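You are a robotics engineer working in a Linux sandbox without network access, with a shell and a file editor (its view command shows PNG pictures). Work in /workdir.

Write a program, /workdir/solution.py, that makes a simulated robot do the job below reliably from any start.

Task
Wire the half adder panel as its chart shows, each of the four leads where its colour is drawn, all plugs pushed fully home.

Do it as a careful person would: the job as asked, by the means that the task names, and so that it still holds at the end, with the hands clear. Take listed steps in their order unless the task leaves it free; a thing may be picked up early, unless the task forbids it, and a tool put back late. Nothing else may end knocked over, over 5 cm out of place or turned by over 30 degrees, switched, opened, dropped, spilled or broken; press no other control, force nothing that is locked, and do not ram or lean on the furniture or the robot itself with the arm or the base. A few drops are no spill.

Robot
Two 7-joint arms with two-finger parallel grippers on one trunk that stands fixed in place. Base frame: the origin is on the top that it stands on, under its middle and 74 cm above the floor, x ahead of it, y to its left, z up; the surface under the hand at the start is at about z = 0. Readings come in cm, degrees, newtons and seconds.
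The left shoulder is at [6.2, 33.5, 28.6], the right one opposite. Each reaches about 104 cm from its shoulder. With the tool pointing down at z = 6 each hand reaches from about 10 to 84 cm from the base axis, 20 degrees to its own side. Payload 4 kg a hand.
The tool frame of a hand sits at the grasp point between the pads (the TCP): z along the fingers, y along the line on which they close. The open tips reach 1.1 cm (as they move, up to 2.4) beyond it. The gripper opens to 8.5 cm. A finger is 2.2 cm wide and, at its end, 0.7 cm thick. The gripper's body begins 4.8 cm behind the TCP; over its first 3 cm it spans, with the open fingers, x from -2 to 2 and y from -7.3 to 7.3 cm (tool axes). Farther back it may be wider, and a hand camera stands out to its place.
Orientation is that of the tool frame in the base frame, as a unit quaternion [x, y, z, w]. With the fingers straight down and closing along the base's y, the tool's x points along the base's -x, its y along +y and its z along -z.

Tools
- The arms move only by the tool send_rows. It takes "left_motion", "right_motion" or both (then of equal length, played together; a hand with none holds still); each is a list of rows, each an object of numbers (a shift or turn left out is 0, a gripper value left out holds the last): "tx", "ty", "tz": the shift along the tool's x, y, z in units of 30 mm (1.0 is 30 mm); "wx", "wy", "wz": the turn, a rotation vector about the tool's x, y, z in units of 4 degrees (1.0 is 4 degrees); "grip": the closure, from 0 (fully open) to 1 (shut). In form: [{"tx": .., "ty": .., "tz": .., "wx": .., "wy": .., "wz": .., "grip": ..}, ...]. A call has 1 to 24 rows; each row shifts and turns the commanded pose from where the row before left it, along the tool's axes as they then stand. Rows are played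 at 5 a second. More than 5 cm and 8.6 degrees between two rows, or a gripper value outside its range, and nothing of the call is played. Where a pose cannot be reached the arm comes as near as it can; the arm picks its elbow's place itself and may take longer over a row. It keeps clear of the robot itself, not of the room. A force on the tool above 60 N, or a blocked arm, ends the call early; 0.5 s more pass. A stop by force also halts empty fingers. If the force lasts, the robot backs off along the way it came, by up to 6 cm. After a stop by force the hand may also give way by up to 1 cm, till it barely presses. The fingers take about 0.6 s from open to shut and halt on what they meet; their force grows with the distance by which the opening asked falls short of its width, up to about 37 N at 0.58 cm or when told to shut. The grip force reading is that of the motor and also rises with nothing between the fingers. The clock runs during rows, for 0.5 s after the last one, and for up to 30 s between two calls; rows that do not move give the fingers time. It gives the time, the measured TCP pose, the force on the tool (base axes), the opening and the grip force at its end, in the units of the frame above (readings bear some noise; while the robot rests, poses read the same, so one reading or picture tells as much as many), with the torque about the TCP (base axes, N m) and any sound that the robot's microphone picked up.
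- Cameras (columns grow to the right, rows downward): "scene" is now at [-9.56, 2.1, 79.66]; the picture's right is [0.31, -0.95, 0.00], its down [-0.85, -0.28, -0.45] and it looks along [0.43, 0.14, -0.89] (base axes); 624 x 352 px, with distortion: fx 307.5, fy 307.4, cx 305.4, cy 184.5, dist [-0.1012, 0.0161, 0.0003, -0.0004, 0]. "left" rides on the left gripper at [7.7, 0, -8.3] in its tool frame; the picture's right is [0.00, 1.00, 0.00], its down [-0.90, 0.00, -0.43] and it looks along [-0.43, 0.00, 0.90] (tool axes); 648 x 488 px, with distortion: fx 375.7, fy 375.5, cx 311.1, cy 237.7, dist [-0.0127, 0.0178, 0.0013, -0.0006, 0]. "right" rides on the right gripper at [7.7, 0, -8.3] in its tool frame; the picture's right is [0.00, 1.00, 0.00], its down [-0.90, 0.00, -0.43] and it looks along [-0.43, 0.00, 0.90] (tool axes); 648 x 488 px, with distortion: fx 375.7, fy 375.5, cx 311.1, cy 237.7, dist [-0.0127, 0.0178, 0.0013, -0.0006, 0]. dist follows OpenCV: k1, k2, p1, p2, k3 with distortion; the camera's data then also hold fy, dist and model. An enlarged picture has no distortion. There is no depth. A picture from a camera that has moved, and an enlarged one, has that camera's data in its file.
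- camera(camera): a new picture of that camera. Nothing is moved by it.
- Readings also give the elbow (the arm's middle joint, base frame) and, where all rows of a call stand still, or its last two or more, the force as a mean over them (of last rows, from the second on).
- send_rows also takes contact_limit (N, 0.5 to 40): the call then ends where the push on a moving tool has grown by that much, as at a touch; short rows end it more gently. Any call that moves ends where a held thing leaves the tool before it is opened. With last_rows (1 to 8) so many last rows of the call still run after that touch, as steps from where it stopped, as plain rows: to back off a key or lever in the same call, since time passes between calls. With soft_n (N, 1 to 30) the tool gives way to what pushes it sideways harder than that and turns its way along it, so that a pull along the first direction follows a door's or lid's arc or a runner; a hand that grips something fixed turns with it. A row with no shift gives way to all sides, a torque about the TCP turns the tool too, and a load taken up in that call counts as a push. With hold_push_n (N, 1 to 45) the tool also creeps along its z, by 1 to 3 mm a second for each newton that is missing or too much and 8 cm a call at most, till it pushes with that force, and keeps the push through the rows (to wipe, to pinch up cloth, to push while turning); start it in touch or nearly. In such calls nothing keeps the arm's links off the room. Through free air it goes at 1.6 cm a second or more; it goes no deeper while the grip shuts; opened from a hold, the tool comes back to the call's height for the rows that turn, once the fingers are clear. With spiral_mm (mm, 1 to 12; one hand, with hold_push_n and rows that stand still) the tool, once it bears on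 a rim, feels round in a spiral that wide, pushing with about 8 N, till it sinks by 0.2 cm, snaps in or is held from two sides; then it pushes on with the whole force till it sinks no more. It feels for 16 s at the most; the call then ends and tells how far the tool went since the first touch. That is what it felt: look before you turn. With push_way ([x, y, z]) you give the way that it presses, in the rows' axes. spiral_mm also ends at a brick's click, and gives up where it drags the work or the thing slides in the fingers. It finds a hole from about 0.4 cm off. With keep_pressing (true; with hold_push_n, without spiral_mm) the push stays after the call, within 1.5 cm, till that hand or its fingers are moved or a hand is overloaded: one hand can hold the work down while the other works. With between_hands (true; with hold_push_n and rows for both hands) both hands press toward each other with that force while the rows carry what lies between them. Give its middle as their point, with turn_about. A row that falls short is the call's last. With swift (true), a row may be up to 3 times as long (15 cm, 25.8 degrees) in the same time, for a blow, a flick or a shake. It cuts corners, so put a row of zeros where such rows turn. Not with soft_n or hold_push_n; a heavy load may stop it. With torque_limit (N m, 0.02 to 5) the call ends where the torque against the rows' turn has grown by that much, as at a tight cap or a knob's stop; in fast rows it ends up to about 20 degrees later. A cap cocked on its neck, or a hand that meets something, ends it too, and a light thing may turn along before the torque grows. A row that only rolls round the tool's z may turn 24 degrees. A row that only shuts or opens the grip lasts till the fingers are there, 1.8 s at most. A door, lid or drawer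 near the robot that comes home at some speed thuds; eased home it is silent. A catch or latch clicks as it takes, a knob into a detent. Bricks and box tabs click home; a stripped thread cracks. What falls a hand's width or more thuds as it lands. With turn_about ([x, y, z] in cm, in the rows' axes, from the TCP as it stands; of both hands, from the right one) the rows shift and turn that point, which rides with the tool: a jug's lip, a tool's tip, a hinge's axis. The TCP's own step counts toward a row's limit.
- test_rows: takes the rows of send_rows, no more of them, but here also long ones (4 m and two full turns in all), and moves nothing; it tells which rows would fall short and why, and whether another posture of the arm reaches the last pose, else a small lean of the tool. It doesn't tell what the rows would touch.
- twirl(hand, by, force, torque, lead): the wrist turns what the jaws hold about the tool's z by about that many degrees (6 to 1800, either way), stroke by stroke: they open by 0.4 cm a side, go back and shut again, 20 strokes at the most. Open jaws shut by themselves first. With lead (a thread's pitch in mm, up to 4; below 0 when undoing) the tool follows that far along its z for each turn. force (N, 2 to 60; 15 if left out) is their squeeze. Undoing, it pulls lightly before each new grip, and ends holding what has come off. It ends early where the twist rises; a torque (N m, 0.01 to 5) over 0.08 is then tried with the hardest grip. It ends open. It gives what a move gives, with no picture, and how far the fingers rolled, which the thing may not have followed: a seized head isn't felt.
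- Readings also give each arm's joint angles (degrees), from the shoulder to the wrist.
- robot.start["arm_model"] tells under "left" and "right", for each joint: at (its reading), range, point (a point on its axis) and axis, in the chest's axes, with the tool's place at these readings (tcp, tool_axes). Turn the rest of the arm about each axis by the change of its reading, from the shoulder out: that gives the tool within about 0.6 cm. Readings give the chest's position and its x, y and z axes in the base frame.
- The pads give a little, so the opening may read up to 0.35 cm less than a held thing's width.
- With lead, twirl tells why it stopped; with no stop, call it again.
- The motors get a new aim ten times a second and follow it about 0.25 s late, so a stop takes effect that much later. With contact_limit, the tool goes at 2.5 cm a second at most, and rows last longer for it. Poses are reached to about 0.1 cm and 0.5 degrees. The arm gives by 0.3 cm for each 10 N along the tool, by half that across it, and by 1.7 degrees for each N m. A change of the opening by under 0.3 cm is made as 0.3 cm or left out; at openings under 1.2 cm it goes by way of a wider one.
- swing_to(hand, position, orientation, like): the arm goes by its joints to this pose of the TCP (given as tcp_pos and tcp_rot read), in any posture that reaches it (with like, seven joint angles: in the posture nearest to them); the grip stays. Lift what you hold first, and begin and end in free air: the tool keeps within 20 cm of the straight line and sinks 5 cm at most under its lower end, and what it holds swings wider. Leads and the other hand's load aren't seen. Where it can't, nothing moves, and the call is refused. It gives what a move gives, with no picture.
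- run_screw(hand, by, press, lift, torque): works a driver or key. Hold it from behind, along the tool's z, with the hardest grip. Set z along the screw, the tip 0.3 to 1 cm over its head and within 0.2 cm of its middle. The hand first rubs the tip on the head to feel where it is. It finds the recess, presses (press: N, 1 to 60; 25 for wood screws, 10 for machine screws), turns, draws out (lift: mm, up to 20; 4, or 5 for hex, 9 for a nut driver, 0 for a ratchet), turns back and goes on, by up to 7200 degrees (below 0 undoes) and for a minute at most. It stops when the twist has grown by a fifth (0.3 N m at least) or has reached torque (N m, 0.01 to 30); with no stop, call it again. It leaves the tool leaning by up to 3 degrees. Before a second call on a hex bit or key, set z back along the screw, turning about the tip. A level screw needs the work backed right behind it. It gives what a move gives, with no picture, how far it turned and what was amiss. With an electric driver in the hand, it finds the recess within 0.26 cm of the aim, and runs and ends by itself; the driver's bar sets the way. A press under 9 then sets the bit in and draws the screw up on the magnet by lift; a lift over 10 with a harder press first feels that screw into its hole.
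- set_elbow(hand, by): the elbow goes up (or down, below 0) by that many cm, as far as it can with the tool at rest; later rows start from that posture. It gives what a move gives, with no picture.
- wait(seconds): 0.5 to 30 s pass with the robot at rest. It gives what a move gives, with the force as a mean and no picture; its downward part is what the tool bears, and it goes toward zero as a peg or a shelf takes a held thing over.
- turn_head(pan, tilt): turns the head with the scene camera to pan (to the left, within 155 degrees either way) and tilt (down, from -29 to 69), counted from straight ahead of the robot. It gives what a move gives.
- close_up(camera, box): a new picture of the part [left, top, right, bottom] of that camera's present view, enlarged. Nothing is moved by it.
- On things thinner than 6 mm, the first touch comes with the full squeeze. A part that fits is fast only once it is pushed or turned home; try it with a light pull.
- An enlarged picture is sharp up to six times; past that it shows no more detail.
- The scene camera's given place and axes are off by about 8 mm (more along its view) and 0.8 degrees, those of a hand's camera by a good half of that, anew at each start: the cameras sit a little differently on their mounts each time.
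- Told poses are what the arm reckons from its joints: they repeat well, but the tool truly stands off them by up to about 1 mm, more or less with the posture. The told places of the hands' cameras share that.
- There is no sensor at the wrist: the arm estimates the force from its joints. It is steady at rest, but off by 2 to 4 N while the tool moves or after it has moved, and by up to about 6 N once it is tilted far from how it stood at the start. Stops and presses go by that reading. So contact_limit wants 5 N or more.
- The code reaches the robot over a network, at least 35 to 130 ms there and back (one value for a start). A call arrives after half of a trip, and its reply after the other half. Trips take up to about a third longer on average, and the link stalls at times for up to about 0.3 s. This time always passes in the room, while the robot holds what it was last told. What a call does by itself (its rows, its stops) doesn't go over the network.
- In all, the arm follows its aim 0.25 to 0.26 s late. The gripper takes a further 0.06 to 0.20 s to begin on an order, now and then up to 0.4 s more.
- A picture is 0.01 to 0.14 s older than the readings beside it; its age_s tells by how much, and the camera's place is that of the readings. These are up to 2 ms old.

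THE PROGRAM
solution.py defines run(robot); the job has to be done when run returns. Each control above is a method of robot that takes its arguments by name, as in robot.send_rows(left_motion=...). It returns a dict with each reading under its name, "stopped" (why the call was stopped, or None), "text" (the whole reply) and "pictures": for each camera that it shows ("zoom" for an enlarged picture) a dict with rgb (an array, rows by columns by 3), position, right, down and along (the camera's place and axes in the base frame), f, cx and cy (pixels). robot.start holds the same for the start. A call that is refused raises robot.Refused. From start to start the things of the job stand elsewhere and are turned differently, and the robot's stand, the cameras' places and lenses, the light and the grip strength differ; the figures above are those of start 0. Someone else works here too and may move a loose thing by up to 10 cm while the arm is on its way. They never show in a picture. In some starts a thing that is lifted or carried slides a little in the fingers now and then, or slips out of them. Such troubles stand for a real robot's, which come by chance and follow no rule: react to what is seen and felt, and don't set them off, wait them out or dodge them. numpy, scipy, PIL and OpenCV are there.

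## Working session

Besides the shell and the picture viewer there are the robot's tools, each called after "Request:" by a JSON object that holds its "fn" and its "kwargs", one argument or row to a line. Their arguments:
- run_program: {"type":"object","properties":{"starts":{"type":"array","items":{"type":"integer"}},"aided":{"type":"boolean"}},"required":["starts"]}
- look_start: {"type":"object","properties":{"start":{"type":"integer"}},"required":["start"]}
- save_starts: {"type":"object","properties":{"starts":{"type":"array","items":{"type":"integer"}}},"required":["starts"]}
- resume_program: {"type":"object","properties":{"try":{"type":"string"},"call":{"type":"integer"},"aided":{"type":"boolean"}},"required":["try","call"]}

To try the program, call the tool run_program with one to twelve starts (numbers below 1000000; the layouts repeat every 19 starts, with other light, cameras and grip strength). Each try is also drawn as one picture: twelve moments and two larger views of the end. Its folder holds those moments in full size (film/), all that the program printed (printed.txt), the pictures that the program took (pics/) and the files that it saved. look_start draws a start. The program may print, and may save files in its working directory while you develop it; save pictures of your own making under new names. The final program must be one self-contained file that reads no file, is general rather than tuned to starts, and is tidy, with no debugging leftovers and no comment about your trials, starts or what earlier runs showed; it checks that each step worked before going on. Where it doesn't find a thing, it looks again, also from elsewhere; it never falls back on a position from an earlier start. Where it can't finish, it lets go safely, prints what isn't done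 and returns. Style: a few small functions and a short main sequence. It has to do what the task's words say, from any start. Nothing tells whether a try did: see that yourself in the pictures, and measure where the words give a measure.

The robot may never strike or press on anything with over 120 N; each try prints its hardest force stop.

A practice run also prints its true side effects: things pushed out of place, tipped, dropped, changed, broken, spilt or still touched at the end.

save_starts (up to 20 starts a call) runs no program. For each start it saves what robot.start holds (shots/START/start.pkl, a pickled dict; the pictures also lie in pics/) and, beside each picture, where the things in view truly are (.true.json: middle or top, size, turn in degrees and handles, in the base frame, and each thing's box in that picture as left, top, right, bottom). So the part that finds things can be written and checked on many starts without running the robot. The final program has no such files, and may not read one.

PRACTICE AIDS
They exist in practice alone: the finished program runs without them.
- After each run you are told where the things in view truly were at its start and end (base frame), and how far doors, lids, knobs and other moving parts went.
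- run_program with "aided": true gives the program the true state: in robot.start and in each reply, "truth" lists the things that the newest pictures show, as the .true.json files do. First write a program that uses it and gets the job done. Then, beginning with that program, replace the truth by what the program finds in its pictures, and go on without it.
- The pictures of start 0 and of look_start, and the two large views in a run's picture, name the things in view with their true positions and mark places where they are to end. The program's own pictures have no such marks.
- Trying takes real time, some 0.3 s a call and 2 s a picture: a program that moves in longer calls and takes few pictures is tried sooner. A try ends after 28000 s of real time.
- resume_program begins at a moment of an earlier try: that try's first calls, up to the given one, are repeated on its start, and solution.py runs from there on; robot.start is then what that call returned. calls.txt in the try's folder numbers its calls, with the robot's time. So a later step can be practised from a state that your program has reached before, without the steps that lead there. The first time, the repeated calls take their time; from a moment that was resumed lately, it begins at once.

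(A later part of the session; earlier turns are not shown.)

Request:
{"fn": "run_program", "kwargs": {
  "starts": [3,6,8],
  "aided": true
}}

```text
start 3: the program crashed; ended at 139 s after 82 calls; force stops 0; side effects: ha red lead b is still touched; picture: runs/009_start3/film.png
truly, at the start (base frame, cm): red patch lead middle [26.5, 2.2, 2.8]; red banana plug middle [16.2, 2.7, 0.6], turned -79.0 degrees; red banana plug middle [17.0, -1.2, 0.6], turned -79.0 degrees; yellow patch lead middle [26.5, 23.8, 0.4]; yellow banana plug middle [16.3, 25.1, 0.6], turned -98.0 degrees; yellow banana plug middle [15.8, 21.2, 0.6], turned -98.0 degrees; blue patch lead middle [25.4, 27.8, 0.3]; blue banana plug middle [16.5, 34.0, 0.6], turned -114.0 degrees; blue banana plug middle [14.8, 30.4, 0.6], turned -114.0 degrees; green patch lead middle [35.2, -5.4, 0.3]; green banana plug middle [24.6, -7.9, 0.6], turned -66.0 degrees; green banana plug middle [26.2, -11.6, 0.6], turned -66.0 degrees; half adder chart middle [58.5, 16.1, 13.3], turned -80.0 degrees; iron core middle [43.5, -29.0, 3.5], turned -85.0 degrees; thumb nut middle [35.5, -33.0, 0.8], turned 90.0 degrees; blue coil middle [27.0, -30.4, 2.3], turned -95.0 degrees
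truly, at the end (base frame, cm): red patch lead middle [32.4, 9.8, 8.8]; red banana plug middle [17.8, 3.8, 0.8], turned -90.0 degrees; red banana plug middle [38.1, 8.7, 13.7], turned -106.0 degrees; yellow patch lead middle [26.5, 23.8, 0.4]; yellow banana plug middle [16.3, 25.1, 0.6], turned -98.0 degrees; yellow banana plug middle [15.8, 21.2, 0.6], turned -98.0 degrees; blue patch lead middle [25.4, 27.8, 0.3]; blue banana plug middle [16.5, 34.0, 0.6], turned -114.0 degrees; blue banana plug middle [14.8, 30.4, 0.6], turned -114.0 degrees; green patch lead middle [35.2, -5.4, 0.3]; green banana plug middle [24.6, -7.9, 0.6], turned -66.0 degrees; green banana plug middle [26.2, -11.6, 0.6], turned -66.0 degrees; half adder chart middle [58.5, 16.1, 13.3], turned -80.0 degrees; iron core middle [43.5, -29.0, 3.5], turned -85.0 degrees; blue coil middle [27.0, -30.4, 2.3], turned -95.0 degrees
]  fit ['v018'] [0.49] c=[37.84  8.69  6.67] yaw=-166.1 tilt=0.4 d [0.   0.02 0.05] [-0.2  0.1]  TRUE [37.9, 8.7, 6.5] -107.0 24
[  112| 118]  sight_socket -> [37.92  8.7   3.32]
[  118| 125]  fit ['v019'] [0.5] c=[37.98  8.7   5.87] yaw=141.1 tilt=1.5 d [ 0.   -0.03 -0.08] [-0.9  0.1]  TRUE [38.0, 8.8, 5.7] -107.0 25
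[  123| 133]  fit ['v020'] [0.53] c=[38.04  8.76  5.73] yaw=141.5 tilt=0.8 d [ 0.   -0.02  0.01] [-0.5  0.1]  TRUE [37.9, 8.9, 5.6] -107.0 28
[  128| 140]  fit ['v021'] [0.51] c=[38.01  8.77  5.73] yaw=160.9 tilt=0.6 d [0.   0.03 0.02] [-0.6  0.1]  TRUE [38.1, 8.8, 5.6] -106.0 29
[  134| 147]  fit ['v022'] [0.54] c=[37.94  8.75  5.76] yaw=63.0 tilt=0.2 d [0.   0.01 0.05] [0.3 0. ]  TRUE [38.3, 8.7, 5.6] -107.0 30
XOR upper: the pin did not find the socket
[  139| 152] lay_down 
Traceback (most recent call last):
  File "solution.py", line 1012, in run
    plug_in(arms, wiring[index], index)
    ~~~~~~~^^^^^^^^^^^^^^^^^^^^^^^^^^^^
  File "solution.py", line 1086, in g
    r = f(*a, **k)
  File "solution.py", line 969, in plug_in
    seat = enter(arm, colour, home @ np.linalg.inv(arm.hold))
  File "solution.py", line 922, in enter
    raise Setback("the pin did not find the socket")
<run_path>.Setback: the pin did not find the socket

During handling of the above exception, another exception occurred:

Traceback (most recent call last):
  File "solution.py", line 1016, in run
    recover(arms, wiring[index])
    ~~~~~~~^^^^^^^^^^^^^^^^^^^^^
  File "solution.py", line 980, in recover
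    lay_down(arms, arm, colour)
    ~~~~~~~~^^^^^^^^^^^^^^^^^^^
  File "solution.py", line 1086, in g
    r = f(*a, **k)
  File "solution.py", line 860, in lay_down
    low = arm.visit(paths, anchor)[-1]
          ~~~~~~~~~^^^^^^^^^^^^^^^
  File "solution.py", line 598, in visit
    return paths[self.travel(*self.stances(paths), anchor)]
                 ~~~~~~~~~~~^^^^^^^^^^^^^^^^^^^^^^^^^^^^^^
  File "solution.py", line 1057, in travel
    i = _travel(self, goals, costs, indices, anchor); log(' travel', self.side, 'n', len(goals), 'i', i, 'q', self.q.round(), 'tcp', self.tcp[:3, 3].round(1)); return i
  File "solution.py", line 585, in travel
    raise Setback(f"the {self.side} arm has no clear way")
<run_path>.Setback: the right arm has no clear way

start 6: the program ran to its end; ended at 1000 s after 679 calls; force stops 0; side effects: none; picture: runs/009_start6/film.png
truly, at the start (base frame, cm): red patch lead middle [41.3, -5.4, 0.3]; red banana plug middle [32.5, -3.3, 0.6], turned -87.0 degrees; red banana plug middle [32.7, -7.3, 0.6], turned -87.0 degrees; yellow patch lead middle [25.8, 20.8, 2.0]; yellow banana plug middle [15.7, 18.6, 0.6], turned -66.0 degrees; yellow banana plug middle [17.3, 15.0, 0.6], turned -66.0 degrees; blue patch lead middle [27.4, 27.1, 0.3]; blue banana plug middle [16.6, 28.2, 0.6], turned -85.0 degrees; blue banana plug middle [16.9, 24.2, 0.6], turned -85.0 degrees; green patch lead middle [32.4, -10.3, 0.3]; green banana plug middle [23.0, -4.4, 0.6], turned -104.0 degrees; green banana plug middle [22.0, -8.3, 0.6], turned -104.0 degrees; half adder chart middle [55.5, 14.6, 13.3], turned -91.0 degrees; iron core middle [43.5, -29.0, 3.5], turned -85.0 degrees; blue coil middle [27.0, -30.4, 2.3], turned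 -95.0 degrees; thumb nut middle [35.5, -33.0, 0.8], turned 90.0 degrees
truly, at the end (base frame, cm): red patch lead middle [39.0, 11.7, 10.7]; red banana plug middle [37.9, 8.8, 4.5], turned 2.0 degrees; red banana plug middle [37.9, 17.2, 4.5], turned 51.0 degrees; yellow patch lead middle [25.9, 20.8, 2.0]; yellow banana plug middle [15.7, 18.6, 0.6], turned -66.0 degrees; yellow banana plug middle [17.3, 15.0, 0.6], turned -66.0 degrees; blue patch lead middle [36.0, 17.6, 10.7]; blue banana plug middle [30.3, 17.2, 4.5], turned 14.0 degrees; blue banana plug middle [34.7, 8.8, 4.5], turned -30.0 degrees; green patch lead middle [32.2, 12.4, 9.5]; green banana plug middle [27.1, 17.2, 4.5], turned -15.0 degrees; green banana plug middle [27.1, 8.8, 4.5], turned 15.0 degrees
91.9 d [-0.    0.05  0.02] [ 0.3 -0.3]  TRUE [26.6, -6.2, 0.6] -78.0 90
[  930| 983]  fit ['v169', 'v170', 'v171'] [0.92 0.92 0.92] c=[26.64 -6.16  0.55] yaw=-78.3 tilt=91.5 d [ 0.   -0.   -0.03] [ 0.1 -0.4]  TRUE [26.6, -6.2, 0.6] -78.0 90
[  934| 985]  grip 1.22 35.3 F [-0.3 -0.3  2. ] tcp [28.5  -5.75  2.52]
[  949|1006]  travel left n 108 i 17 q [ 69.  40.  -1. 109.  27.  77.  17.] tcp [26.8 15.2 14.2]
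[  949|1008]  fit ['v173'] [0.81] c=[27.31 17.18 12.38] yaw=75.8 tilt=0.5 d [ 0.    0.02 -0.01] [0.3 0.1]  TRUE [27.3, 17.1, 12.4] -15.0 2
[  952|1015]  fit ['v174'] [0.74] c=[27.31 17.2   6.88] yaw=53.3 tilt=0.5 d [ 0.   -0.02  0.06] [0.6 0. ]  TRUE [27.3, 17.1, 6.9] -15.0 3
[  952|1016]  sight_socket -> [27.14 17.32  3.33]
[  957|1023]  fit ['v175'] [0.65] c=[27.16 17.35  5.51] yaw=-155.2 tilt=0.4 d [ 0.   -0.01 -0.04] [-0.4  0.1]  TRUE [27.2, 17.3, 5.5] -15.0 2
[  963|1031]   TEXT heard: snap snap
[  966|1037]  bear 24 F [ 0.2 -2.2 22.1] tcp [26.63 15.32  6.36]
[  972|1046]  fit ['v176'] [0.81] c=[27.14 17.32  4.49] yaw=-100.9 tilt=0.4 d [ 0.    0.01 -0.07] [-0.4  0. ]  TRUE [27.1, 17.2, 4.5] -15.0 1
[  974|1049]  grip 1.22 36.3 F [ 1.7 -2.   1.2] tcp [26.59 15.43  6.36]
[  979|1056]  bear 29 F [ 0.3 -3.8 26.9] tcp [26.62 15.36  6.3 ]
[  983|1064]  fit ['v177'] [0.82] c=[27.14 17.32  4.46] yaw=-91.4 tilt=0.2 d [ 0.    0.01 -0.04] [-0.2  0. ]  TRUE [27.1, 17.2, 4.5] -15.0 1
[  992|1072]  travel left n 389 i 15 q [46. -1.  1. 97. -1. 82. 30.] tcp [27.6 10.6 36.2]
[  996|1076]  fit ['v180', 'v181'] [0.92 0.68] c=[37.94  8.81  4.58] yaw=1.6 tilt=0.2 d [-0.11 -0.13 -0.13] [-0.2  0. ]  TRUE [37.9, 8.8, 4.5] 2.0 0
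[  996|1077]  fit ['v180', 'v181'] [0.4  0.51] c=[37.95 17.15  4.6 ] yaw=-16.1 tilt=0.1 d [-0.18 -0.08 -0.14] [-0.1 -0. ]  TRUE [37.9, 17.2, 4.5] 51.0 0
[  996|1077]  fit ['v180', 'v181'] [0.42 0.43] c=[34.78  8.81  4.67] yaw=75.5 tilt=0.2 d [-0.07 -0.1  -0.22] [-0.   0.2]  TRUE [34.7, 8.8, 4.5] -30.0 0
[  996|1077]  fit ['v180', 'v181'] [0.74 0.69] c=[30.37 17.2   4.59] yaw=-128.7 tilt=0.2 d [-0.17 -0.06 -0.13] [ 0.1 -0.2]  TRUE [30.3, 17.2, 4.5] 14.0 1
[  996|1077]  fit ['v180', 'v181'] [0.68 0.67] c=[27.15  8.81  4.57] yaw=-141.3 tilt=0.3 d [-0.11 -0.04 -0.12] [ 0.3 -0.2]  TRUE [27.1, 8.8, 4.5] 15.0 0
[  996|1077]  fit ['v180', 'v181'] [0.69 0.81] c=[27.2  17.26  4.44] yaw=132.7 tilt=0.7 d [-0.12 -0.09  0.01] [0.5 0.5]  TRUE [27.1, 17.2, 4.5] -15.0 1
[ 1000|1079]  travel left n 283 i 7 q [ -3. -14.  -9.  68.   4.  72.  24.] tcp [46.  29.  70.1]

start 8: the program crashed; ended at 56 s after 29 calls; force stops 0; side effects: none; picture: runs/009_start8/film.png
truly, at the start (base frame, cm): red patch lead middle [18.6, -8.5, 0.3]; red banana plug middle [9.0, -3.4, 0.6], turned -108.0 degrees; red banana plug middle [7.7, -7.2, 0.6], turned -108.0 degrees; yellow patch lead middle [37.3, 24.5, 0.3]; yellow banana plug middle [28.6, 30.2, 0.6], turned -121.0 degrees; yellow banana plug middle [26.5, 26.7, 0.6], turned -121.0 degrees; blue patch lead middle [35.7, 34.4, 0.3]; blue banana plug middle [26.3, 39.9, 0.6], turned -110.0 degrees; blue banana plug middle [24.9, 36.1, 0.6], turned -110.0 degrees; green patch lead middle [30.5, -20.0, 0.3]; green banana plug middle [22.1, -13.8, 0.6], turned -123.0 degrees; green banana plug middle [19.9, -17.1, 0.6], turned -123.0 degrees; half adder chart middle [52.5, 0.4, 13.3], turned -89.0 degrees; iron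 core middle [33.5, -29.0, 3.5], turned -85.0 degrees; thumb nut middle [25.5, -33.0, 0.8], turned 90.0 degrees
truly, at the end (base frame, cm): red patch lead middle [18.6, -8.5, 0.3]; red banana plug middle [9.0, -3.4, 0.6], turned -108.0 degrees; red banana plug middle [7.7, -7.2, 0.6], turned -108.0 degrees; yellow patch lead middle [37.3, 24.5, 0.3]; yellow banana plug middle [28.6, 30.2, 0.6], turned -121.0 degrees; yellow banana plug middle [26.5, 26.7, 0.6], turned -121.0 degrees; blue patch lead middle [35.7, 34.4, 0.3]; blue banana plug middle [26.3, 39.9, 0.6], turned -110.0 degrees; blue banana plug middle [24.9, 36.1, 0.6], turned -110.0 degrees; green patch lead middle [30.5, -20.0, 0.3]; green banana plug middle [22.1, -13.8, 0.6], turned -123.0 degrees; green banana plug middle [19.9, -17.1, 0.6], turned -123.0 degrees; half adder chart middle [52.5, 0.4, 13.3], turned -89.0 degrees
[    0|   2]  locate_panel -> [22.99 13.62  3.4 ]
[    6|   7]  travel left n 305 i 2 q [  12.  -14.    0.   68.   10.   72. -130.] tcp [46.  29.7 70.1]
[   12|  12]  travel right n 574 i 2 q [-22. -13.   2.  68. -19.  74. 140.] tcp [ 46.  -39.7  70.1]
[   12|  14]  white_of -> [1.09 1.   0.84]
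[   12|  15]  learn_wiring -> ['red', 'yellow', 'blue', 'green', 'red', 'blue', 'yellow', 'green']
[   19|  18]  travel left n 603 i 17 q [  75.   29.    0.  104.   14.   72. -157.] tcp [20.5  4.2 16.7]
[   26|  24]  travel left n 377 i 13 q [ 47.   2.  -1. 128.  -4.  52. -61.] tcp [21.3 13.2 19.8]
[   41|  33]  travel left n 279 i 4 q [ -3.  14.  -1. 129. -27.  55. 141.] tcp [27.8 22.  16.7]
[   41|  35]  fit_mount -> None
[   44|  37]  travel left n 271 i 0 q [ 31.  15.  -3. 115.  -7.  60. 150.] tcp [28.9 13.6 18.8]
[   44|  39]  fit_mount -> None
[   56|  46]  travel left n 287 i 0 q [ 48.   2.  -0. 127.   1.  54.  11.] tcp [22.1 15.1 19.8]
[   56|  48]  fit_mount -> None
Traceback (most recent call last):
  File "solution.py", line 1008, in run
    calibrate(arm)
    ~~~~~~~~~^^^^^
  File "solution.py", line 694, in calibrate
    raise Setback(f"the {arm.side} camera could not make out the sockets")
<run_path>.Setback: the left camera could not make out the sockets
```

```bash
cd /workdir; ls; ls runs; wc -l src/*; cat build.sh; cat src/0_head.py src/1_vision.py
```

```text
build.sh
dev
pics
runs
shots
solution.py
src
start0
002_start1
003_start0
004_start0
005_start1
006_start1
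007_start1
008_start3
009_start3
009_start6
009_start8
  117 src/0_head.py
  262 src/1_vision.py
  264 src/2_arms.py
  376 src/3_task.py
 1019 total
#!/bin/sh
cd /workdir
if [ "$1" = final ]; then cat src/*.py > solution.py; else cat src/*.py dev/hooks.py $1 > solution.py; fi
python -c "import ast;ast.parse(open('solution.py').read())"; wc -l solution.py
"""Wires the half adder panel as its chart shows.

A plug that lies flat is taken with the hand leaning by about 45 degrees, so that a quarter turn
stands it upright with the hand leaning the other way and its camera facing pin and socket.
Lengths are in cm and angles in degrees. A pose is a 4 x 4 matrix in the base frame. A plug's
frame sits in the middle of its body's front face, with z along the pin.
"""
from functools import reduce

import cv2
import numpy as np
from scipy.ndimage import map_coordinates
from scipy.optimize import least_squares
from scipy.spatial.transform import Rotation

EX, EY, UP = np.eye(3)
RANDOM = np.random.default_rng(0)

# The panel, from the middle of its sockets: the input column, then the gate column, far to near.
SOCKETS = np.array([[x, y, 0.0] for y in (4.2, -4.2) for x in (5.4, 2.2, -2.2, -5.4)])
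SOCKET_NAMES = ["A upper", "A lower", "B upper", "B lower", "XOR upper", "XOR lower", "AND upper", "AND lower"]
ORDER = (4, 0, 1, 5, 2, 6, 7, 3)
SOCKET_RADIUS = 0.73
PANEL_TOP = 3.4

# The chart leans back and draws the sockets enlarged.
CHART_SLOPE, CHART_SCALE = 62.0, 1.49

# Each lead's colour as log(red / green) and log(blue / green), after white balance.
HUES = {"red": (1.45, -0.1), "yellow": (0.27, -1.8), "blue": (-0.55, 0.75), "green": (-1.0, -0.6)}

# The plug: its pin's length, and its eight-sided body as (z, half the width across flats).
PIN = 1.4
BODY = np.array([[r * np.cos(a) / np.cos(np.pi / 8), r * np.sin(a) / np.cos(np.pi / 8), z]
                 for z, r in ((0.0, 0.55), (-0.08, 0.61), (-2.7, 0.61), (-3.0, 0.42))
                 for a in np.pi / 8 + np.arange(8) * np.pi / 4])
MIDDLE = np.array([0, 0, -1.5])
OUTLINE_POINTS = 72
CORD_REACH = 26.0

PIN_DOWN = np.diag([1.0, -1.0, -1.0])

# Boxes, from the table under the sockets' middle: table, two walls, panel, and the kit next to it.
FIXTURES = np.array([[(-99, -199, -50), (99, 99, 0)], [(-99, 30.3, -50), (99, 99, 199)],
                     [(46, -199, -50), (99, 99, 199)], [(-8, -12.7, -50), (8, 8.75, PANEL_TOP)],
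                     [(-20, -99, -50), (99, -37, 7.5)], [(-20, -99, -50), (99, -48, 14)], [(19, -99, -50), (99, -38, 28)]])
MAST = [((0, 0, 0), (0, 0, 6), 5.0), ((6.7, 0, 9.3), (-8, 0, 13.3), 4.0), ((0, 0, 12), (-15, 0, 70), 3.0),
        ((-15, 0, 74), (-10, 2, 80), 9.0)]

# Balls that enclose the hand (x, y, z, radius in the tool frame) and the arm (joint, share of the link, radius).
HAND_BALLS = np.array([(x, side * y, z, r) for side in (1, -1) for x, y, z, r in (
    (-0.75, 1.45, 2.0, 0.35), (0.75, 1.45, 2.0, 0.35), (-0.45, 1.8, 1.2, 0.7), (0.45, 1.8, 1.2, 0.7),
    (-0.45, 1.8, 0.1, 0.7), (0.45, 1.8, 0.1, 0.7), (0, 1.9, -1.6, 1.4), (0, 2.8, -4, 2.0), (0, 4.7, -6.8, 1.9),
    (0, 1.6, -6.8, 2.4), (5.6, 2.4, -15.4, 2.6))]
    + [(0, 0, z, r) for z, r in ((-10.5, 4.2), (-15, 4.7), (-20, 4.8), (-25.5, 5.3), (-31, 5.8))]
    + [(8.35, 0, -10, 2.0), (5.5, 0, -11.5, 1.8), (-4, 0, -10.5, 2.6)])
ARM_BALLS = [(1, share, 6.0) for share in (0.35, 0.55, 0.8, 1)] + [(3, share, 5.6) for share in (0.25, 0.5, 0.75)]

JAWS_OPEN, JAWS_EASED = 0.72, 0.77
FINGER_TIP = np.array([[-1.1, 0, 2.35], [1.1, 0, 2.35]])
CAMERA_AT = np.array([7.7, 0.0, -8.3])
HOVER, TRAVEL_FLOOR = 13.8, 10.5
STIFFNESS = 50.0
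SWITCH_COST = 80
LOOKOUTS = (-19, 16, 0, -32, 25)


class Setback(Exception):
    """A step did not work; the caller may look again and start over."""


# ---------------------------------------------------------------- geometry

def unit(v):
    return v / np.linalg.norm(v, axis=-1, keepdims=True)


def turn(axis, degrees):
    """Rotation matrices about one axis, for any array of angles."""
    angle = np.radians(np.asarray(degrees, float))[..., None, None]
    cross = np.cross(np.eye(3), axis)
    return np.eye(3) + np.sin(angle) * cross + (1 - np.cos(angle)) * (cross @ cross)


def pose(position=(0, 0, 0), rotation=np.eye(3)):
    matrix = np.eye(4)
    matrix[:3, :3], matrix[:3, 3] = rotation, position
    return matrix


def nudge(x):
    """The pose of a shift followed by a rotation vector."""
    return pose(x[:3], Rotation.from_rotvec(x[3:6], degrees=True).as_matrix())


def place(frame, points):
    return np.asarray(points, float) @ frame[:3, :3].T + frame[:3, 3]


def shifted(frame, by):
    return pose(frame[:3, 3] + by, frame[:3, :3])


def axes_of(z, y):
    """The rotation with this z axis and its y axis as near to y as can be."""
    x = unit(np.cross(y, z))
    return np.stack([x, np.cross(z, x), z], -1)


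def segment_distance(points, a, b):
    along = np.clip((points - a) @ (b - a) / ((b - a) @ (b - a)), 0, 1)
    return np.linalg.norm(points - a - along[..., None] * (b - a), axis=-1)


def circle(count):
    return turn(UP, np.arange(count) * 360 / count) @ EX


# ---------------------------------------------------------------- vision

class View:
    """A picture and the camera that took it; mount corrects where that sits on its hand."""

    def __init__(self, picture, white=(1, 1, 1), hand=np.eye(4), mount=np.eye(4)):
        self.picture, self.hand = picture, hand
        self.rgb = picture["rgb"].astype(np.float32) / np.float32(white)
        told = pose(picture["position"], np.stack([picture[k] for k in ("right", "down", "along")], 1))
        self.on_hand = np.linalg.inv(hand) @ told
        self.remount(mount)
        self.focal = np.array([picture["f"], picture.get("fy", picture["f"])])
        self.centre = np.array([picture["cx"], picture["cy"]])
        self.dist = np.array(picture.get("dist", np.zeros(5)), float)
        self.smooth = cv2.GaussianBlur(self.rgb, (0, 0), 0.8)
        self.tints = {}

    def remount(self, mount):
        self.frame = self.hand @ self.on_hand @ mount
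        self.eye = self.frame[:3, 3]

    def pixels(self, points):
        local = (points - self.eye) @ self.frame[:3, :3]
        x, y = np.moveaxis(np.clip(local[..., :2] / np.maximum(local[..., 2:], 0.1), -1.5, 1.5), -1, 0)
        k1, k2, p1, p2, _ = self.dist
        r = x * x + y * y
        gain = 1 + k1 * r + k2 * r * r + 2 * p1 * y + 2 * p2 * x
        return self.centre + self.focal * np.stack([x * gain + p2 * r, y * gain + p1 * r], -1)

    def ray(self, pixel):
        x, y = cv2.undistortPoints(((pixel - self.centre) / self.focal).reshape(1, 1, 2), np.eye(3), self.dist).ravel()
        return unit(self.frame[:3, :3] @ [x, y, 1])

    def scale(self, point):
        """Pixels per cm at a point."""
        return self.focal[0] / max((point - self.eye) @ self.frame[:3, 2], 1.0)

    def shows(self, points):
        pixels = self.pixels(points)
        return ((pixels > 2) & (pixels < np.array(self.rgb.shape[1::-1]) - 3)).all(-1)

    def sample(self, image, points):
        return read_pixels(image, self.pixels(points))

    def tint(self, colour=None):
        """Per pixel, 0 to 1: how surely it has that lead's colour, or that of any lead."""
        if colour is None:
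            return reduce(np.maximum, map(self.tint, HUES))
        if colour not in self.tints:
            hue = np.array(HUES[colour], np.float32)
            chroma = np.log((self.smooth[..., ::2] + 4) / (self.smooth[..., 1:2] + 4))
            along, aside = chroma @ hue / (hue @ hue), np.abs(chroma @ [hue[1], -hue[0]]) / (hue @ hue)
            self.tints[colour] = (np.clip((along - 0.25) / 0.25, 0, 1) * (aside < 0.42 * along)).astype(np.float32)
        return self.tints[colour]


def read_pixels(image, pixels):
    return map_coordinates(image, [pixels[..., 1], pixels[..., 0]], order=1)


def match_dots(view, image, dots, radius, tilt, xs, ys):
    """Where a pattern of bright dots, standing on the table's top, best fits an image: score and pose."""
    rim = np.vstack([0.6 * radius * circle(6), 1.45 * radius * circle(6)])
    pattern = (dots[:, None] + rim @ tilt.T).reshape(-1, 3)
    wanted = unit(np.tile(np.repeat([1.0, -1.0], 6), len(dots)))

    def best(spots, yaws):
        scores = []
        for yaw in yaws:
            seen = view.sample(image, spots[:, None] + pattern @ turn(UP, yaw).T)
            seen -= seen.mean(1, keepdims=True)
            scores.append(seen @ wanted / (np.linalg.norm(seen, axis=1) + 0.3 * image.std()))
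        i, j = np.unravel_index(np.argmax(scores), (len(yaws), len(spots)))
        return scores[i][j], spots[j], yaws[i]

    def grid(x, y):
        return np.stack(np.meshgrid(x, y, 0.0), -1).reshape(-1, 3)

    _, spot, yaw = best(grid(np.arange(*xs, 0.6 * radius), np.arange(*ys, 0.6 * radius)), np.arange(-18, 19, 4.5))
    fine = np.linspace(-0.6, 0.6, 9) * radius
    score, spot, yaw = best(spot + grid(fine, fine), yaw + np.arange(-4, 4.1, 0.5))
    return score, pose(spot, turn(UP, yaw))


def find_panel(view, xs=(15, 45), ys=(-20, 45)):
    """The pose of the middle of the sockets, or None."""
    darkness = 255 - view.smooth.max(2)
    score, frame = match_dots(view, darkness, SOCKETS + PANEL_TOP * UP, SOCKET_RADIUS, np.eye(3), xs, ys)
    return shifted(frame, PANEL_TOP * UP) if score > 0.72 else None


def white_of(view, panel):
    """The camera's colour cast, from the bare strip between the two columns of sockets."""
    strip = place(panel, np.mgrid[-6:6:20j, -2:2:7j, 0:1].T.reshape(-1, 3))
    white = np.array([np.median(view.sample(view.picture["rgb"][..., i].astype(float), strip)) for i in range(3)])
    return white / white[1]


def read_chart(view, panel):
    """The pose of the chart's foot and the colour it draws at each socket, or None."""
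    tilt = turn(EY, -CHART_SLOPE)
    dots = (CHART_SCALE * SOCKETS + [14.6, 3.3, 0]) @ tilt.T
    x, y = panel[:2, 3]
    score, foot = match_dots(view, view.tint(), dots, 1.0, tilt, (x + 8, x + 36), (y - 25, y + 25))
    spots = place(foot, dots[:, None] + 0.5 * circle(8) @ tilt.T)
    shares = np.array([view.sample(view.tint(colour), spots).mean(1) for colour in HUES])
    colours = [list(HUES)[i] for i in shares.argmax(0)]
    if score > 0.55 and shares.max(0).min() > 0.5 and sorted(colours) == sorted(2 * list(HUES)):
        return foot, colours
    return None


def socket_middle(view, guess):
    """The middle of a socket's dark ring on the level of the guess, or None if it isn't seen clearly."""
    spokes, radii = circle(48), np.linspace(0.45, 1.0, 40)
    for _ in range(3):
        points = guess + spokes[:, None] * radii[:, None]
        light = view.sample(view.rgb.max(2), points)
        dark, bright = np.percentile(light, [15, 80])
        edges = 0.45 + 0.55 * np.clip((bright - light) / (bright - dark + 1e-6), 0, 1).mean(1)
        fit = least_squares(lambda x: spokes[:, :2] @ x[:2] + x[2] - edges, [0, 0, SOCKET_RADIUS],
                            loss="cauchy", f_scale=0.02)
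        guess = guess + [*fit.x[:2], 0]
    clear = np.mean(np.abs(fit.fun) < 0.04) > 0.65 and abs(fit.x[2] - SOCKET_RADIUS) < 0.06
    return guess if clear and bright > 1.6 * dark and view.shows(points).all() else None


def fit_mount(views, guess):
    """From several views of the sockets: how the camera sits off its told place, and the panel's pose."""
    sightings = []
    for view in views:
        rough = find_panel(view, guess[0, 3] + [-3, 3], guess[1, 3] + [-3, 3])
        found = [] if rough is None else [(s, socket_middle(view, place(rough, s))) for s in SOCKETS]
        found = [(s, view.pixels(middle)) for s, middle in found if middle is not None]
        if len(found) >= 4:
            sightings.append((view, *map(np.array, zip(*found))))
    if len(sightings) < 3:
        return None

    def misfit(x):
        errors = [x[:6], [(x[8] - PANEL_TOP) * 10]]
        for view, sockets, pixels in sightings:
            view.remount(nudge(x))
            errors.append((view.pixels(sockets @ turn(UP, x[9]).T + x[6:9]) - pixels).ravel())
        return np.concatenate(errors)

    fit = least_squares(misfit, [0] * 6 + [*guess[:3, 3], 0], loss="soft_l1")
    return (nudge(fit.x), pose(fit.x[6:9], turn(UP, fit.x[9]))) if np.median(np.abs(fit.fun)) < 1 else None


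def outline(view, colour, plug, reach):
    """Looks for the body's outline within reach of where this pose puts it.

    Gives the model's points that found an edge, the edges and their normals.
    """
    corners = view.pixels(place(plug, BODY))
    hull = cv2.convexHull(corners.astype(np.float32), returnPoints=False).ravel()
    closed = np.append(hull, hull[0])
    run = np.append(0, np.cumsum(np.linalg.norm(np.diff(corners[closed], axis=0), axis=1)))
    at = (np.arange(OUTLINE_POINTS) + 0.5) / OUTLINE_POINTS * run[-1]
    side = np.searchsorted(run, at) - 1
    a, b = closed[side], closed[side + 1]
    points = BODY[a] + ((at - run[side]) / (run[side + 1] - run[side]))[:, None] * (BODY[b] - BODY[a])
    normals = unit(corners[b] - corners[a]) @ [[0, -1], [1, 0]]
    starts, scale = view.pixels(place(plug, points)), view.scale(plug[:3, 3])
    steps = np.arange(-reach * scale - 1, reach * scale + 1.01, 0.25)

    def profile(image, offset):
        return read_pixels(image, starts[:, None] + normals[:, None] * (steps + offset)[:, None])

    gap, tint = max(2.0, 0.04 * scale), view.tint(colour)
    red, blue = HUES[colour]
    contrast = view.smooth @ np.float32([red, -red - blue, blue])
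    drop = (profile(contrast, -1) - profile(contrast, 1)) * np.clip(profile(tint, -gap) - profile(tint, gap) - 0.4, 0, 0.3)
    drop *= np.exp(-0.5 * (steps / steps[-1]) ** 2)
    found = (drop.max(1) > 0) & view.shows(place(plug, points))
    edges = starts + normals * steps[drop.argmax(1)][:, None]
    return points[found], edges[found], normals[found]


def fit_plug(views, colour, guess, slack=(1.0, 1.0, 1.0, 15.0, 15.0)):
    """Fits a plug's pose to its outline; slack is how far it may be off in its own x, y, z and turns.

    Gives the pose and, for each view, the share of the outline that agrees with it. The last unknown
    is how much stouter the body looks, from blur or from how it is rolled.
    """
    def moved(x):
        return guess @ pose(MIDDLE) @ nudge(np.append(x[:5], 0)) @ pose(-MIDDLE)

    def gaps(x):
        plug = moved(x)
        for view, (points, edges, normals) in zip(views, outlines):
            scale = view.scale(plug[:3, 3])
            yield (((view.pixels(place(plug, points)) - edges) * normals).sum(1) + x[5] * scale) / (0.7 + 0.012 * scale)

    def misfit(x):
        gap = np.concatenate(list(gaps(x)))
        return np.append(0.4 * gap / (1 + (gap / max(1.0, 8 * reach)) ** 2) ** 0.45, x / slack)

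    x, slack = np.zeros(6), np.append(slack, 0.03)
    for reach in (0.45, 0.45, 0.2, 0.1):
        outlines = [outline(view, colour, moved(x), reach) for view in views]
        x = least_squares(misfit, x, x_scale=slack, max_nfev=20).x
    return moved(x), np.array([np.sum(np.abs(gap) < 2) / OUTLINE_POINTS for gap in gaps(x)])


def likeness(views, colour, middles, pins):
    """How well plugs with these middles and pin directions match the colour in the views, up to 1."""
    marks = np.array([(z, side, 1 / 15) for z in (-1.2, -0.6, 0, 0.6, 1.1) for side in (-0.35, 0, 0.35)]
                     + [(z, side, -1 / 20) for z in (-1.0, 0, 1.0) for side in (-0.9, 0.9)]
                     + [(1.9, side, -1 / 12) for side in (-0.35, 0, 0.35)]
                     + [(-1.95, side, -1 / 20) for side in (-0.55, 0.55)]
                     + [(z, 0, 1 / 8) for z in (-1.8, -2.1)])
    total = 0
    for view in views:
        across = unit(np.cross(pins, middles - view.eye))
        points = middles[:, None] + marks[:, :1] * pins[:, None] + marks[:, 1:2] * across[:, None]
        total = total + view.sample(view.tint(colour), points) @ marks[:, 2] / 1.25
    return total / len(views)


def thick_spots(view, colour):
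    """Pixels where the colour is as wide as a plug's body, which a cord is not."""
    scale = view.focal[0] / (view.eye[2] - 2) * abs(view.frame[2, 2])
    mask = cv2.morphologyEx((view.tint(colour) > 0.5).astype(np.uint8), cv2.MORPH_CLOSE, np.ones((3, 3)))
    depth = cv2.distanceTransform(mask, cv2.DIST_L2, 5)
    count, labels, stats, _ = cv2.connectedComponentsWithStats((depth > 0.33 * scale).astype(np.uint8))
    for i in range(1, count):
        area = stats[i, cv2.CC_STAT_AREA] / scale ** 2
        if 0.25 < area < 9:
            spots = np.argwhere(labels == i)[:, ::-1].astype(float)
            yield spots.mean(0)
            if area > 2.2:
                yield from spots[np.linspace(0, len(spots) - 1, 8).astype(int)[1:-1]]


def find_plugs(views, colour):
    """Rough poses of the plugs of one colour that two views show, the likeliest first."""
    pins = (turn(UP, np.arange(0, 360, 15))[:, None] @ turn(EY, [-25, 0, 25, 50, 75]) @ EX).reshape(-1, 3)
    heights, found, plugs = np.arange(0.6, 7, 0.5), [], []
    for view, spot in [(view, spot) for view in views for spot in thick_spots(view, colour)]:
        ray = view.ray(spot)
        middles = view.eye + ray * ((heights - view.eye[2]) / min(ray[2], -0.1))[:, None]
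        tried = np.repeat(middles, len(pins), 0), np.tile(pins, (len(middles), 1))
        for spread in (0.5, 0.3, 0.15, 0.08, 0.04):
            scores = likeness(views, colour, *tried) - 0.04 * np.abs(tried[1][:, 2]) - 0.015 * np.abs(tried[0][:, 2] - 0.6)
            middle, pin = (np.repeat(part[np.argsort(-scores)[:8]], 60, 0) for part in tried)
            tried = (middle + RANDOM.normal(0, spread, middle.shape), unit(pin + RANDOM.normal(0, spread / 2, pin.shape)))
        found.append((scores.max(), middle[0], pin[0]))
    for score, middle, pin in sorted(found, key=lambda hit: -hit[0]):
        apart = [np.linalg.norm(np.cross(place(plug, MIDDLE) - middle, unit(middle - view.eye)))
                 for plug in plugs for view in views]
        if score > 0.6 and min(apart, default=9) > 1.6:
            plugs.append(lying_pose(middle + 1.5 * pin, pin))
    return plugs


def lying_pose(face, pin):
    """A plug's pose with its y axis level and its x axis upward."""
    return pose(face, axes_of(pin, np.cross(pin, UP) + 1e-9 * EY))
```

```bash
cd /workdir; cat src/2_arms.py
```

```text
# ---------------------------------------------------------------- the room and the arms

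class Room:
    """What is known of the bench, and so what the arms must keep clear of."""

    def __init__(self, panel):
        self.panel, self.chart = panel, None
        self.loose = {colour: [] for colour in HUES}
        self.seated, self.views = {}, []

    def socket(self, index):
        return place(self.panel, SOCKETS[index])

    def anchor(self, colour):
        """Where a lead's cord leaves its first plug, once that is plugged in."""
        return next((self.socket(index) + 4 * UP for index, seated in self.seated.items() if seated == colour), None)

    def is_loose(self, plug):
        """Whether what looks like a plug is neither plugged in nor part of the chart or the kit."""
        middle = place(plug, MIDDLE)
        in_socket = any(np.linalg.norm(middle - self.socket(index) - 1.5 * UP) < 1.1 for index in self.seated)
        return not in_socket and middle[2] < 7 and self.distance(middle, []) > -0.2

    def is_bare(self, points):
        """Whether the latest views show no lead at any of these points."""
        return np.min([view.sample(view.tint(), points) for view in self.views], 0).max() < 0.5

    def boxes(self):
        """Frame, low corner and high corner of the table, walls, panel, neighbouring kit and chart."""
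        table = pose(self.panel[:3, 3] - PANEL_TOP * UP)
        chart = pose([12, 0, 0]) if self.chart is None else self.chart
        half_width = 40 if self.chart is None else 22.5
        return [(table, *corners) for corners in FIXTURES] + [
            (table @ chart @ pose(rotation=turn(EY, -CHART_SLOPE)), (0, -half_width, -15), (31, half_width, 1))]

    def rods(self, but=None):
        """Ends and radius of the mast's parts and of every known plug."""
        plugs = [plug for plugs in self.loose.values() for plug in plugs if plug is not but]
        plugs += [pose(self.socket(index), PIN_DOWN) for index in self.seated]
        return MAST + [(*place(plug, [[0, 0, -0.2], [0, 0, -3.1]]), 0.62) for plug in plugs]

    def distance(self, points, rods):
        gaps = [segment_distance(points, np.array(a), np.array(b)) - radius for a, b, radius in rods]
        for frame, low, high in self.boxes():
            local = place(np.linalg.inv(frame), points)
            out = np.maximum(low - local, local - high)
            gaps.append(np.linalg.norm(np.maximum(out, 0), axis=-1) + np.minimum(out.max(-1), 0))
        return reduce(np.minimum, gaps)


class Kinematics:
    """An arm's joints. Postures are rows of seven joint angles."""

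    def __init__(self, start, side):
        model = start["arm_model"][side]
        self.at, self.axes = np.array(model["at"]), unit(np.array(model["axis"]))
        self.limits = np.array(model["range"], float).T
        self.points = np.array(model["point"] + [model["tcp"]]) + start["chest position"]
        self.tool = Rotation.from_quat(start[f"{side}_tcp_rot"]).as_matrix()
        self.signs = np.array([-1, 1, 1, 1, 1, 1, 1] if side == "left" else [1, 1, -1, 1, -1, 1, -1])
        self.shoulder = np.append(self.points[0, :2], self.points[1, 2])
        self.lengths = np.linalg.norm(np.diff(self.points[1::2], axis=0), axis=1)

    def forward(self, q):
        """Points on the joints' axes and the TCP, the tool's rotation, and the joints' axes."""
        rotation = np.broadcast_to(np.eye(3), q.shape[:-1] + (3, 3))
        points, axes = [np.broadcast_to(self.points[0], q.shape[:-1] + (3,))], []
        for j, axis in enumerate(self.axes):
            axes.append(rotation @ axis)
            rotation = rotation @ turn(axis, q[..., j] - self.at[j])
            points.append(points[-1] + rotation @ (self.points[j + 1] - self.points[j]))
        return np.stack(points, -2), rotation @ self.tool, np.stack(axes, -2)

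    def slack(self, q):
        return np.minimum(q - self.limits[0], self.limits[1] - q).min(-1)

    def postures(self, target):
        """Postures that roughly reach a pose, for a range of places of the elbow."""
        upper, fore, hand = self.lengths
        to_wrist = place(target, [0, 0, -hand]) - self.shoulder
        span, way = np.linalg.norm(to_wrist), unit(to_wrist)
        along = (upper ** 2 - fore ** 2 + span ** 2) / (2 * span)
        if abs(along) > upper - 1:
            return np.zeros((0, 7))
        aside = turn(way, np.arange(-70, 71, 10)) @ unit(UP - way * way[2])
        elbow = along * way + np.sqrt(upper ** 2 - along ** 2) * aside
        u, f = unit(elbow), unit(to_wrist - elbow)
        hinge = np.cross(u, f)
        first = Rotation.from_matrix(axes_of(u, hinge)).as_euler("ZYZ", degrees=True)
        last = Rotation.from_matrix(axes_of(f, hinge).swapaxes(1, 2) @ target[:3, :3]).as_euler("ZYZ", degrees=True)
        bend = np.degrees(np.arccos((u * f).sum(-1)))[:, None]
        q = np.vstack([np.hstack([a, bend, b + [0, 0, 180]])
                       for a in (first, first * [1, -1, 1] + [180, 0, 180])
                       for b in (last, last * [1, -1, 1] + [180, 0, 180])])
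        q = (q * self.signs + 180) % 360 - 180
        return q[self.slack(q) > 4]

    def refine(self, q, position, rotation=None):
        """Brings postures to a position, and to a rotation if given, by the least joint motion."""
        for _ in range(3):
            points, tool, axes = self.forward(q)
            effect, error = np.cross(axes, points[:, 7:] - points[:, :7]), position - points[:, 7]
            if rotation is not None:
                effect = np.concatenate([effect, 20 * axes], -1)
                error = np.hstack([error, 20 * Rotation.from_matrix(rotation @ tool.swapaxes(1, 2)).as_rotvec()])
            damped = effect.swapaxes(1, 2) @ effect + np.eye(error.shape[1])
            q = q + np.degrees(effect @ np.linalg.solve(damped, error[..., None]))[..., 0]
        return q


class Arm(Kinematics):
    """One arm with its camera: plans clear of the room, moves and looks."""

    def __init__(self, robot, side, readings, room):
        super().__init__(robot.start, side)
        self.robot, self.side, self.readings, self.room = robot, side, readings, room
        self.other, self.parked, self.hold = None, False, None
        self.lens = View(robot.start["pictures"][side], hand=self.tcp)
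        self.mount, self.white = np.eye(4), np.ones(3)

    def reading(self, name):
        return np.array(self.readings[f"{self.side}_{name}"], float)

    @property
    def q(self):
        return self.reading("joint angles")

    @property
    def tcp(self):
        return pose(self.reading("tcp_pos"), Rotation.from_quat(self.reading("tcp_rot")).as_matrix())

    # Planning

    def clearance(self, q, rods):
        """For each posture, the least gap of the fingertips and that of all the rest."""
        points, tool, _ = self.forward(q)
        links = [points[:, a] + share * (points[:, a + 2] - points[:, a]) for a, share, _ in ARM_BALLS]
        balls = np.concatenate([points[:, 7:] + HAND_BALLS[:, :3] @ tool.swapaxes(1, 2), np.stack(links, 1)], 1)
        columns = [(arm.shoulder * [1, 1, 0], arm.shoulder, 5.2) for arm in (self, self.other)]
        gaps = self.room.distance(balls, rods + columns) - np.append(HAND_BALLS[:, 3], [r for *_, r in ARM_BALLS])
        tips = np.append(HAND_BALLS[:, 3] < 1, np.zeros(len(ARM_BALLS), bool))
        return gaps[:, tips].min(1), gaps[:, ~tips].min(1)

    def rods(self):
        points = self.forward(self.q)[0]
        return [(points[a], points[a + 2], radius) for a, radius in ((1, 7), (3, 6.5), (5, 10))]

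    def stances(self, paths, but=None):
        """For some paths of poses: postures from which rows can follow one, their costs, and which it is."""
        found = [(np.zeros((0, 7)), np.zeros(0), np.zeros(0, int))]
        rods = self.room.rods(but) + (self.other.rods() if self.other.parked else [])
        for index, poses in enumerate(paths):
            trail = [self.postures(poses[0])]
            if not len(trail[0]):
                continue
            for target in poses:
                trail.append(self.refine(trail[-1], target[:3, 3], target[:3, :3]))
            trail = np.array(trail[1:])
            tips, rest = np.reshape(self.clearance(np.vstack(trail), rods), (2, len(poses), -1)).min(1)
            slack, drift = self.slack(trail).min(0), np.abs(trail - trail[0]).max((0, 2))
            awkward = 200 * self.forward(trail[-1])[2][:, 3, 2] ** 2 + 0.3 * np.abs(trail[-1, :, 2])
            cost = 60 * np.maximum(0, 1.5 - rest) + 4 * np.maximum(0, 15 - slack) + awkward
            good = (tips > 0) & (rest > 0) & (slack > 5) & (drift < 40)
            found.append((trail[0, good], cost[good], np.full(good.sum(), index)))
        return [np.concatenate(part) for part in zip(*found)]

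    def route(self, goal, detour, anchor):
        """Waypoints to a posture, bent at random by some detour from 0 to 1; None unless they keep clear.

        The TCP keeps near a straight line and within a cord's reach of the anchor, if there is one.
        """
        start = self.q
        ends = self.forward(np.array([start, goal]))[0][:, 7]
        share = np.linspace(0, 1, 2 + max(int(np.abs(goal - start).max() / 40), detour > 0))[:, None]
        bend = detour * np.sin(np.pi * share)
        line = ends[0] + share * (ends[1] - ends[0]) + bend * RANDOM.normal([0, 0, 6], 7)
        waypoints = self.refine(start + share * (goal - start) + bend * RANDOM.normal(0, 20, 7), line)
        path = np.vstack(np.linspace(waypoints[:-1], waypoints[1:], 7, axis=1))
        tcps = self.forward(path)[0][:, 7]
        gaps = np.minimum(self.clearance(path, self.room.rods() + self.other.rods())[1], tcps[:, 2] - TRAVEL_FLOOR)
        within = anchor is None or np.linalg.norm(tcps - anchor, axis=1).max() < CORD_REACH
        smooth = np.abs(np.diff(waypoints, axis=0)).max() < 60 and self.slack(waypoints[1:]).min() > 3
        return waypoints[1:] if gaps.min() > min(0, gaps[0] - 0.2) and within and smooth else None

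    # Moving

    def call(self, control, **arguments):
        try:
            reply = getattr(self.robot, control)(**arguments)
        except self.robot.Refused as refusal:
            raise Setback(f"{control} was refused: {refusal}") from None
        self.readings.update(reply)
        return reply

    def travel(self, goals, costs, indices, anchor=None):
        """Swings to the cheapest of the stances to which there is a clear route; gives its path's index."""
        ranking = np.argsort(costs + effort(self.q, goals))
        for attempt in range(400 if len(goals) else 0):
            best = RANDOM.choice(ranking[:1 + attempt // 5])
            waypoints = self.route(goals[best], min(1, attempt / 30) * RANDOM.random(), anchor)
            if waypoints is not None:
                break
        else:
            raise Setback(f"the {self.side} arm has no clear way")
        self.parked = False
        for q in waypoints:
            points, tool, _ = self.forward(q)
            stop = self.call("swing_to", hand=self.side, position=points[7].tolist(), like=q.tolist(),
                             orientation=Rotation.from_matrix(tool).as_quat().tolist())["stopped"]
            if stop:
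                raise Setback(f"the {self.side} arm was stopped: {stop}")
        return indices[best]

    def visit(self, paths, anchor=None):
        """Goes to the first pose of whichever path suits best, with the other arm out of the way; gives the path."""
        self.other.park()
        return paths[self.travel(*self.stances(paths), anchor)]

    def park(self):
        if not self.parked:
            spot = [46, min(1.2 * self.shoulder[1], self.room.panel[1, 3] + 16), 70]
            goals, costs, indices = self.stances([[pose(spot, turn(EY, 125) @ turn(UP, roll))] for roll in range(0, 360, 30)])
            self.travel(goals, 10 * costs, indices)
            self.parked = True

    def move(self, target, step=3.0, **limits):
        """Goes straight to a pose by rows; tells why it was stopped, if it was."""
        change = np.linalg.inv(self.tcp) @ target
        spin = Rotation.from_matrix(change[:3, :3]).as_rotvec(degrees=True)
        count = 1 + int(max(np.linalg.norm(change[:3, 3]) / step, np.linalg.norm(spin) / 7))
        shifts = Rotation.from_rotvec(np.outer(-np.arange(count) / count, spin), degrees=True).apply(change[:3, 3])
        rows = [dict(zip(("tx", "ty", "tz", "wx", "wy", "wz"), (np.append(shift / 3, spin / 4) / count).tolist()))
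                for shift in shifts]
        for first in range(0, count, 24):
            stop = self.call("send_rows", **{f"{self.side}_motion": rows[first:first + 24]}, **limits)["stopped"]
            if stop:
                return stop
        return None

    def shift(self, by, step=3.0, **limits):
        return self.move(shifted(self.tcp, by), step, **limits)

    def grip(self, closure):
        self.call("send_rows", **{f"{self.side}_motion": [{"grip": closure}]})
        return self.reading("gripper_width")

    def look(self, at=None, zoom=3.0):
        """A picture from the hand: the whole view, or enlarged round a point."""
        if at is None:
            picture = self.call("camera", camera=self.side)["pictures"][self.side]
        else:
            size = np.array(self.lens.rgb.shape[1::-1])
            middle = self.lens.pixels(place(self.lens.hand @ np.linalg.inv(self.tcp), at))
            corner = np.clip(middle - size / zoom / 2, 0, size - size / zoom)
            box = np.append(corner, corner + size / zoom).astype(int).tolist()
            picture = self.call("close_up", camera=self.side, box=box)["pictures"]["zoom"]
        return View(picture, self.white, self.tcp, self.mount)


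def effort(start, goal):
    """How far the joints have to go, the heavy ones counting more."""
    return np.linalg.norm((goal - start) * [1, 1.5, 1, 1, 0.7, 0.7, 0.6], axis=-1)
```

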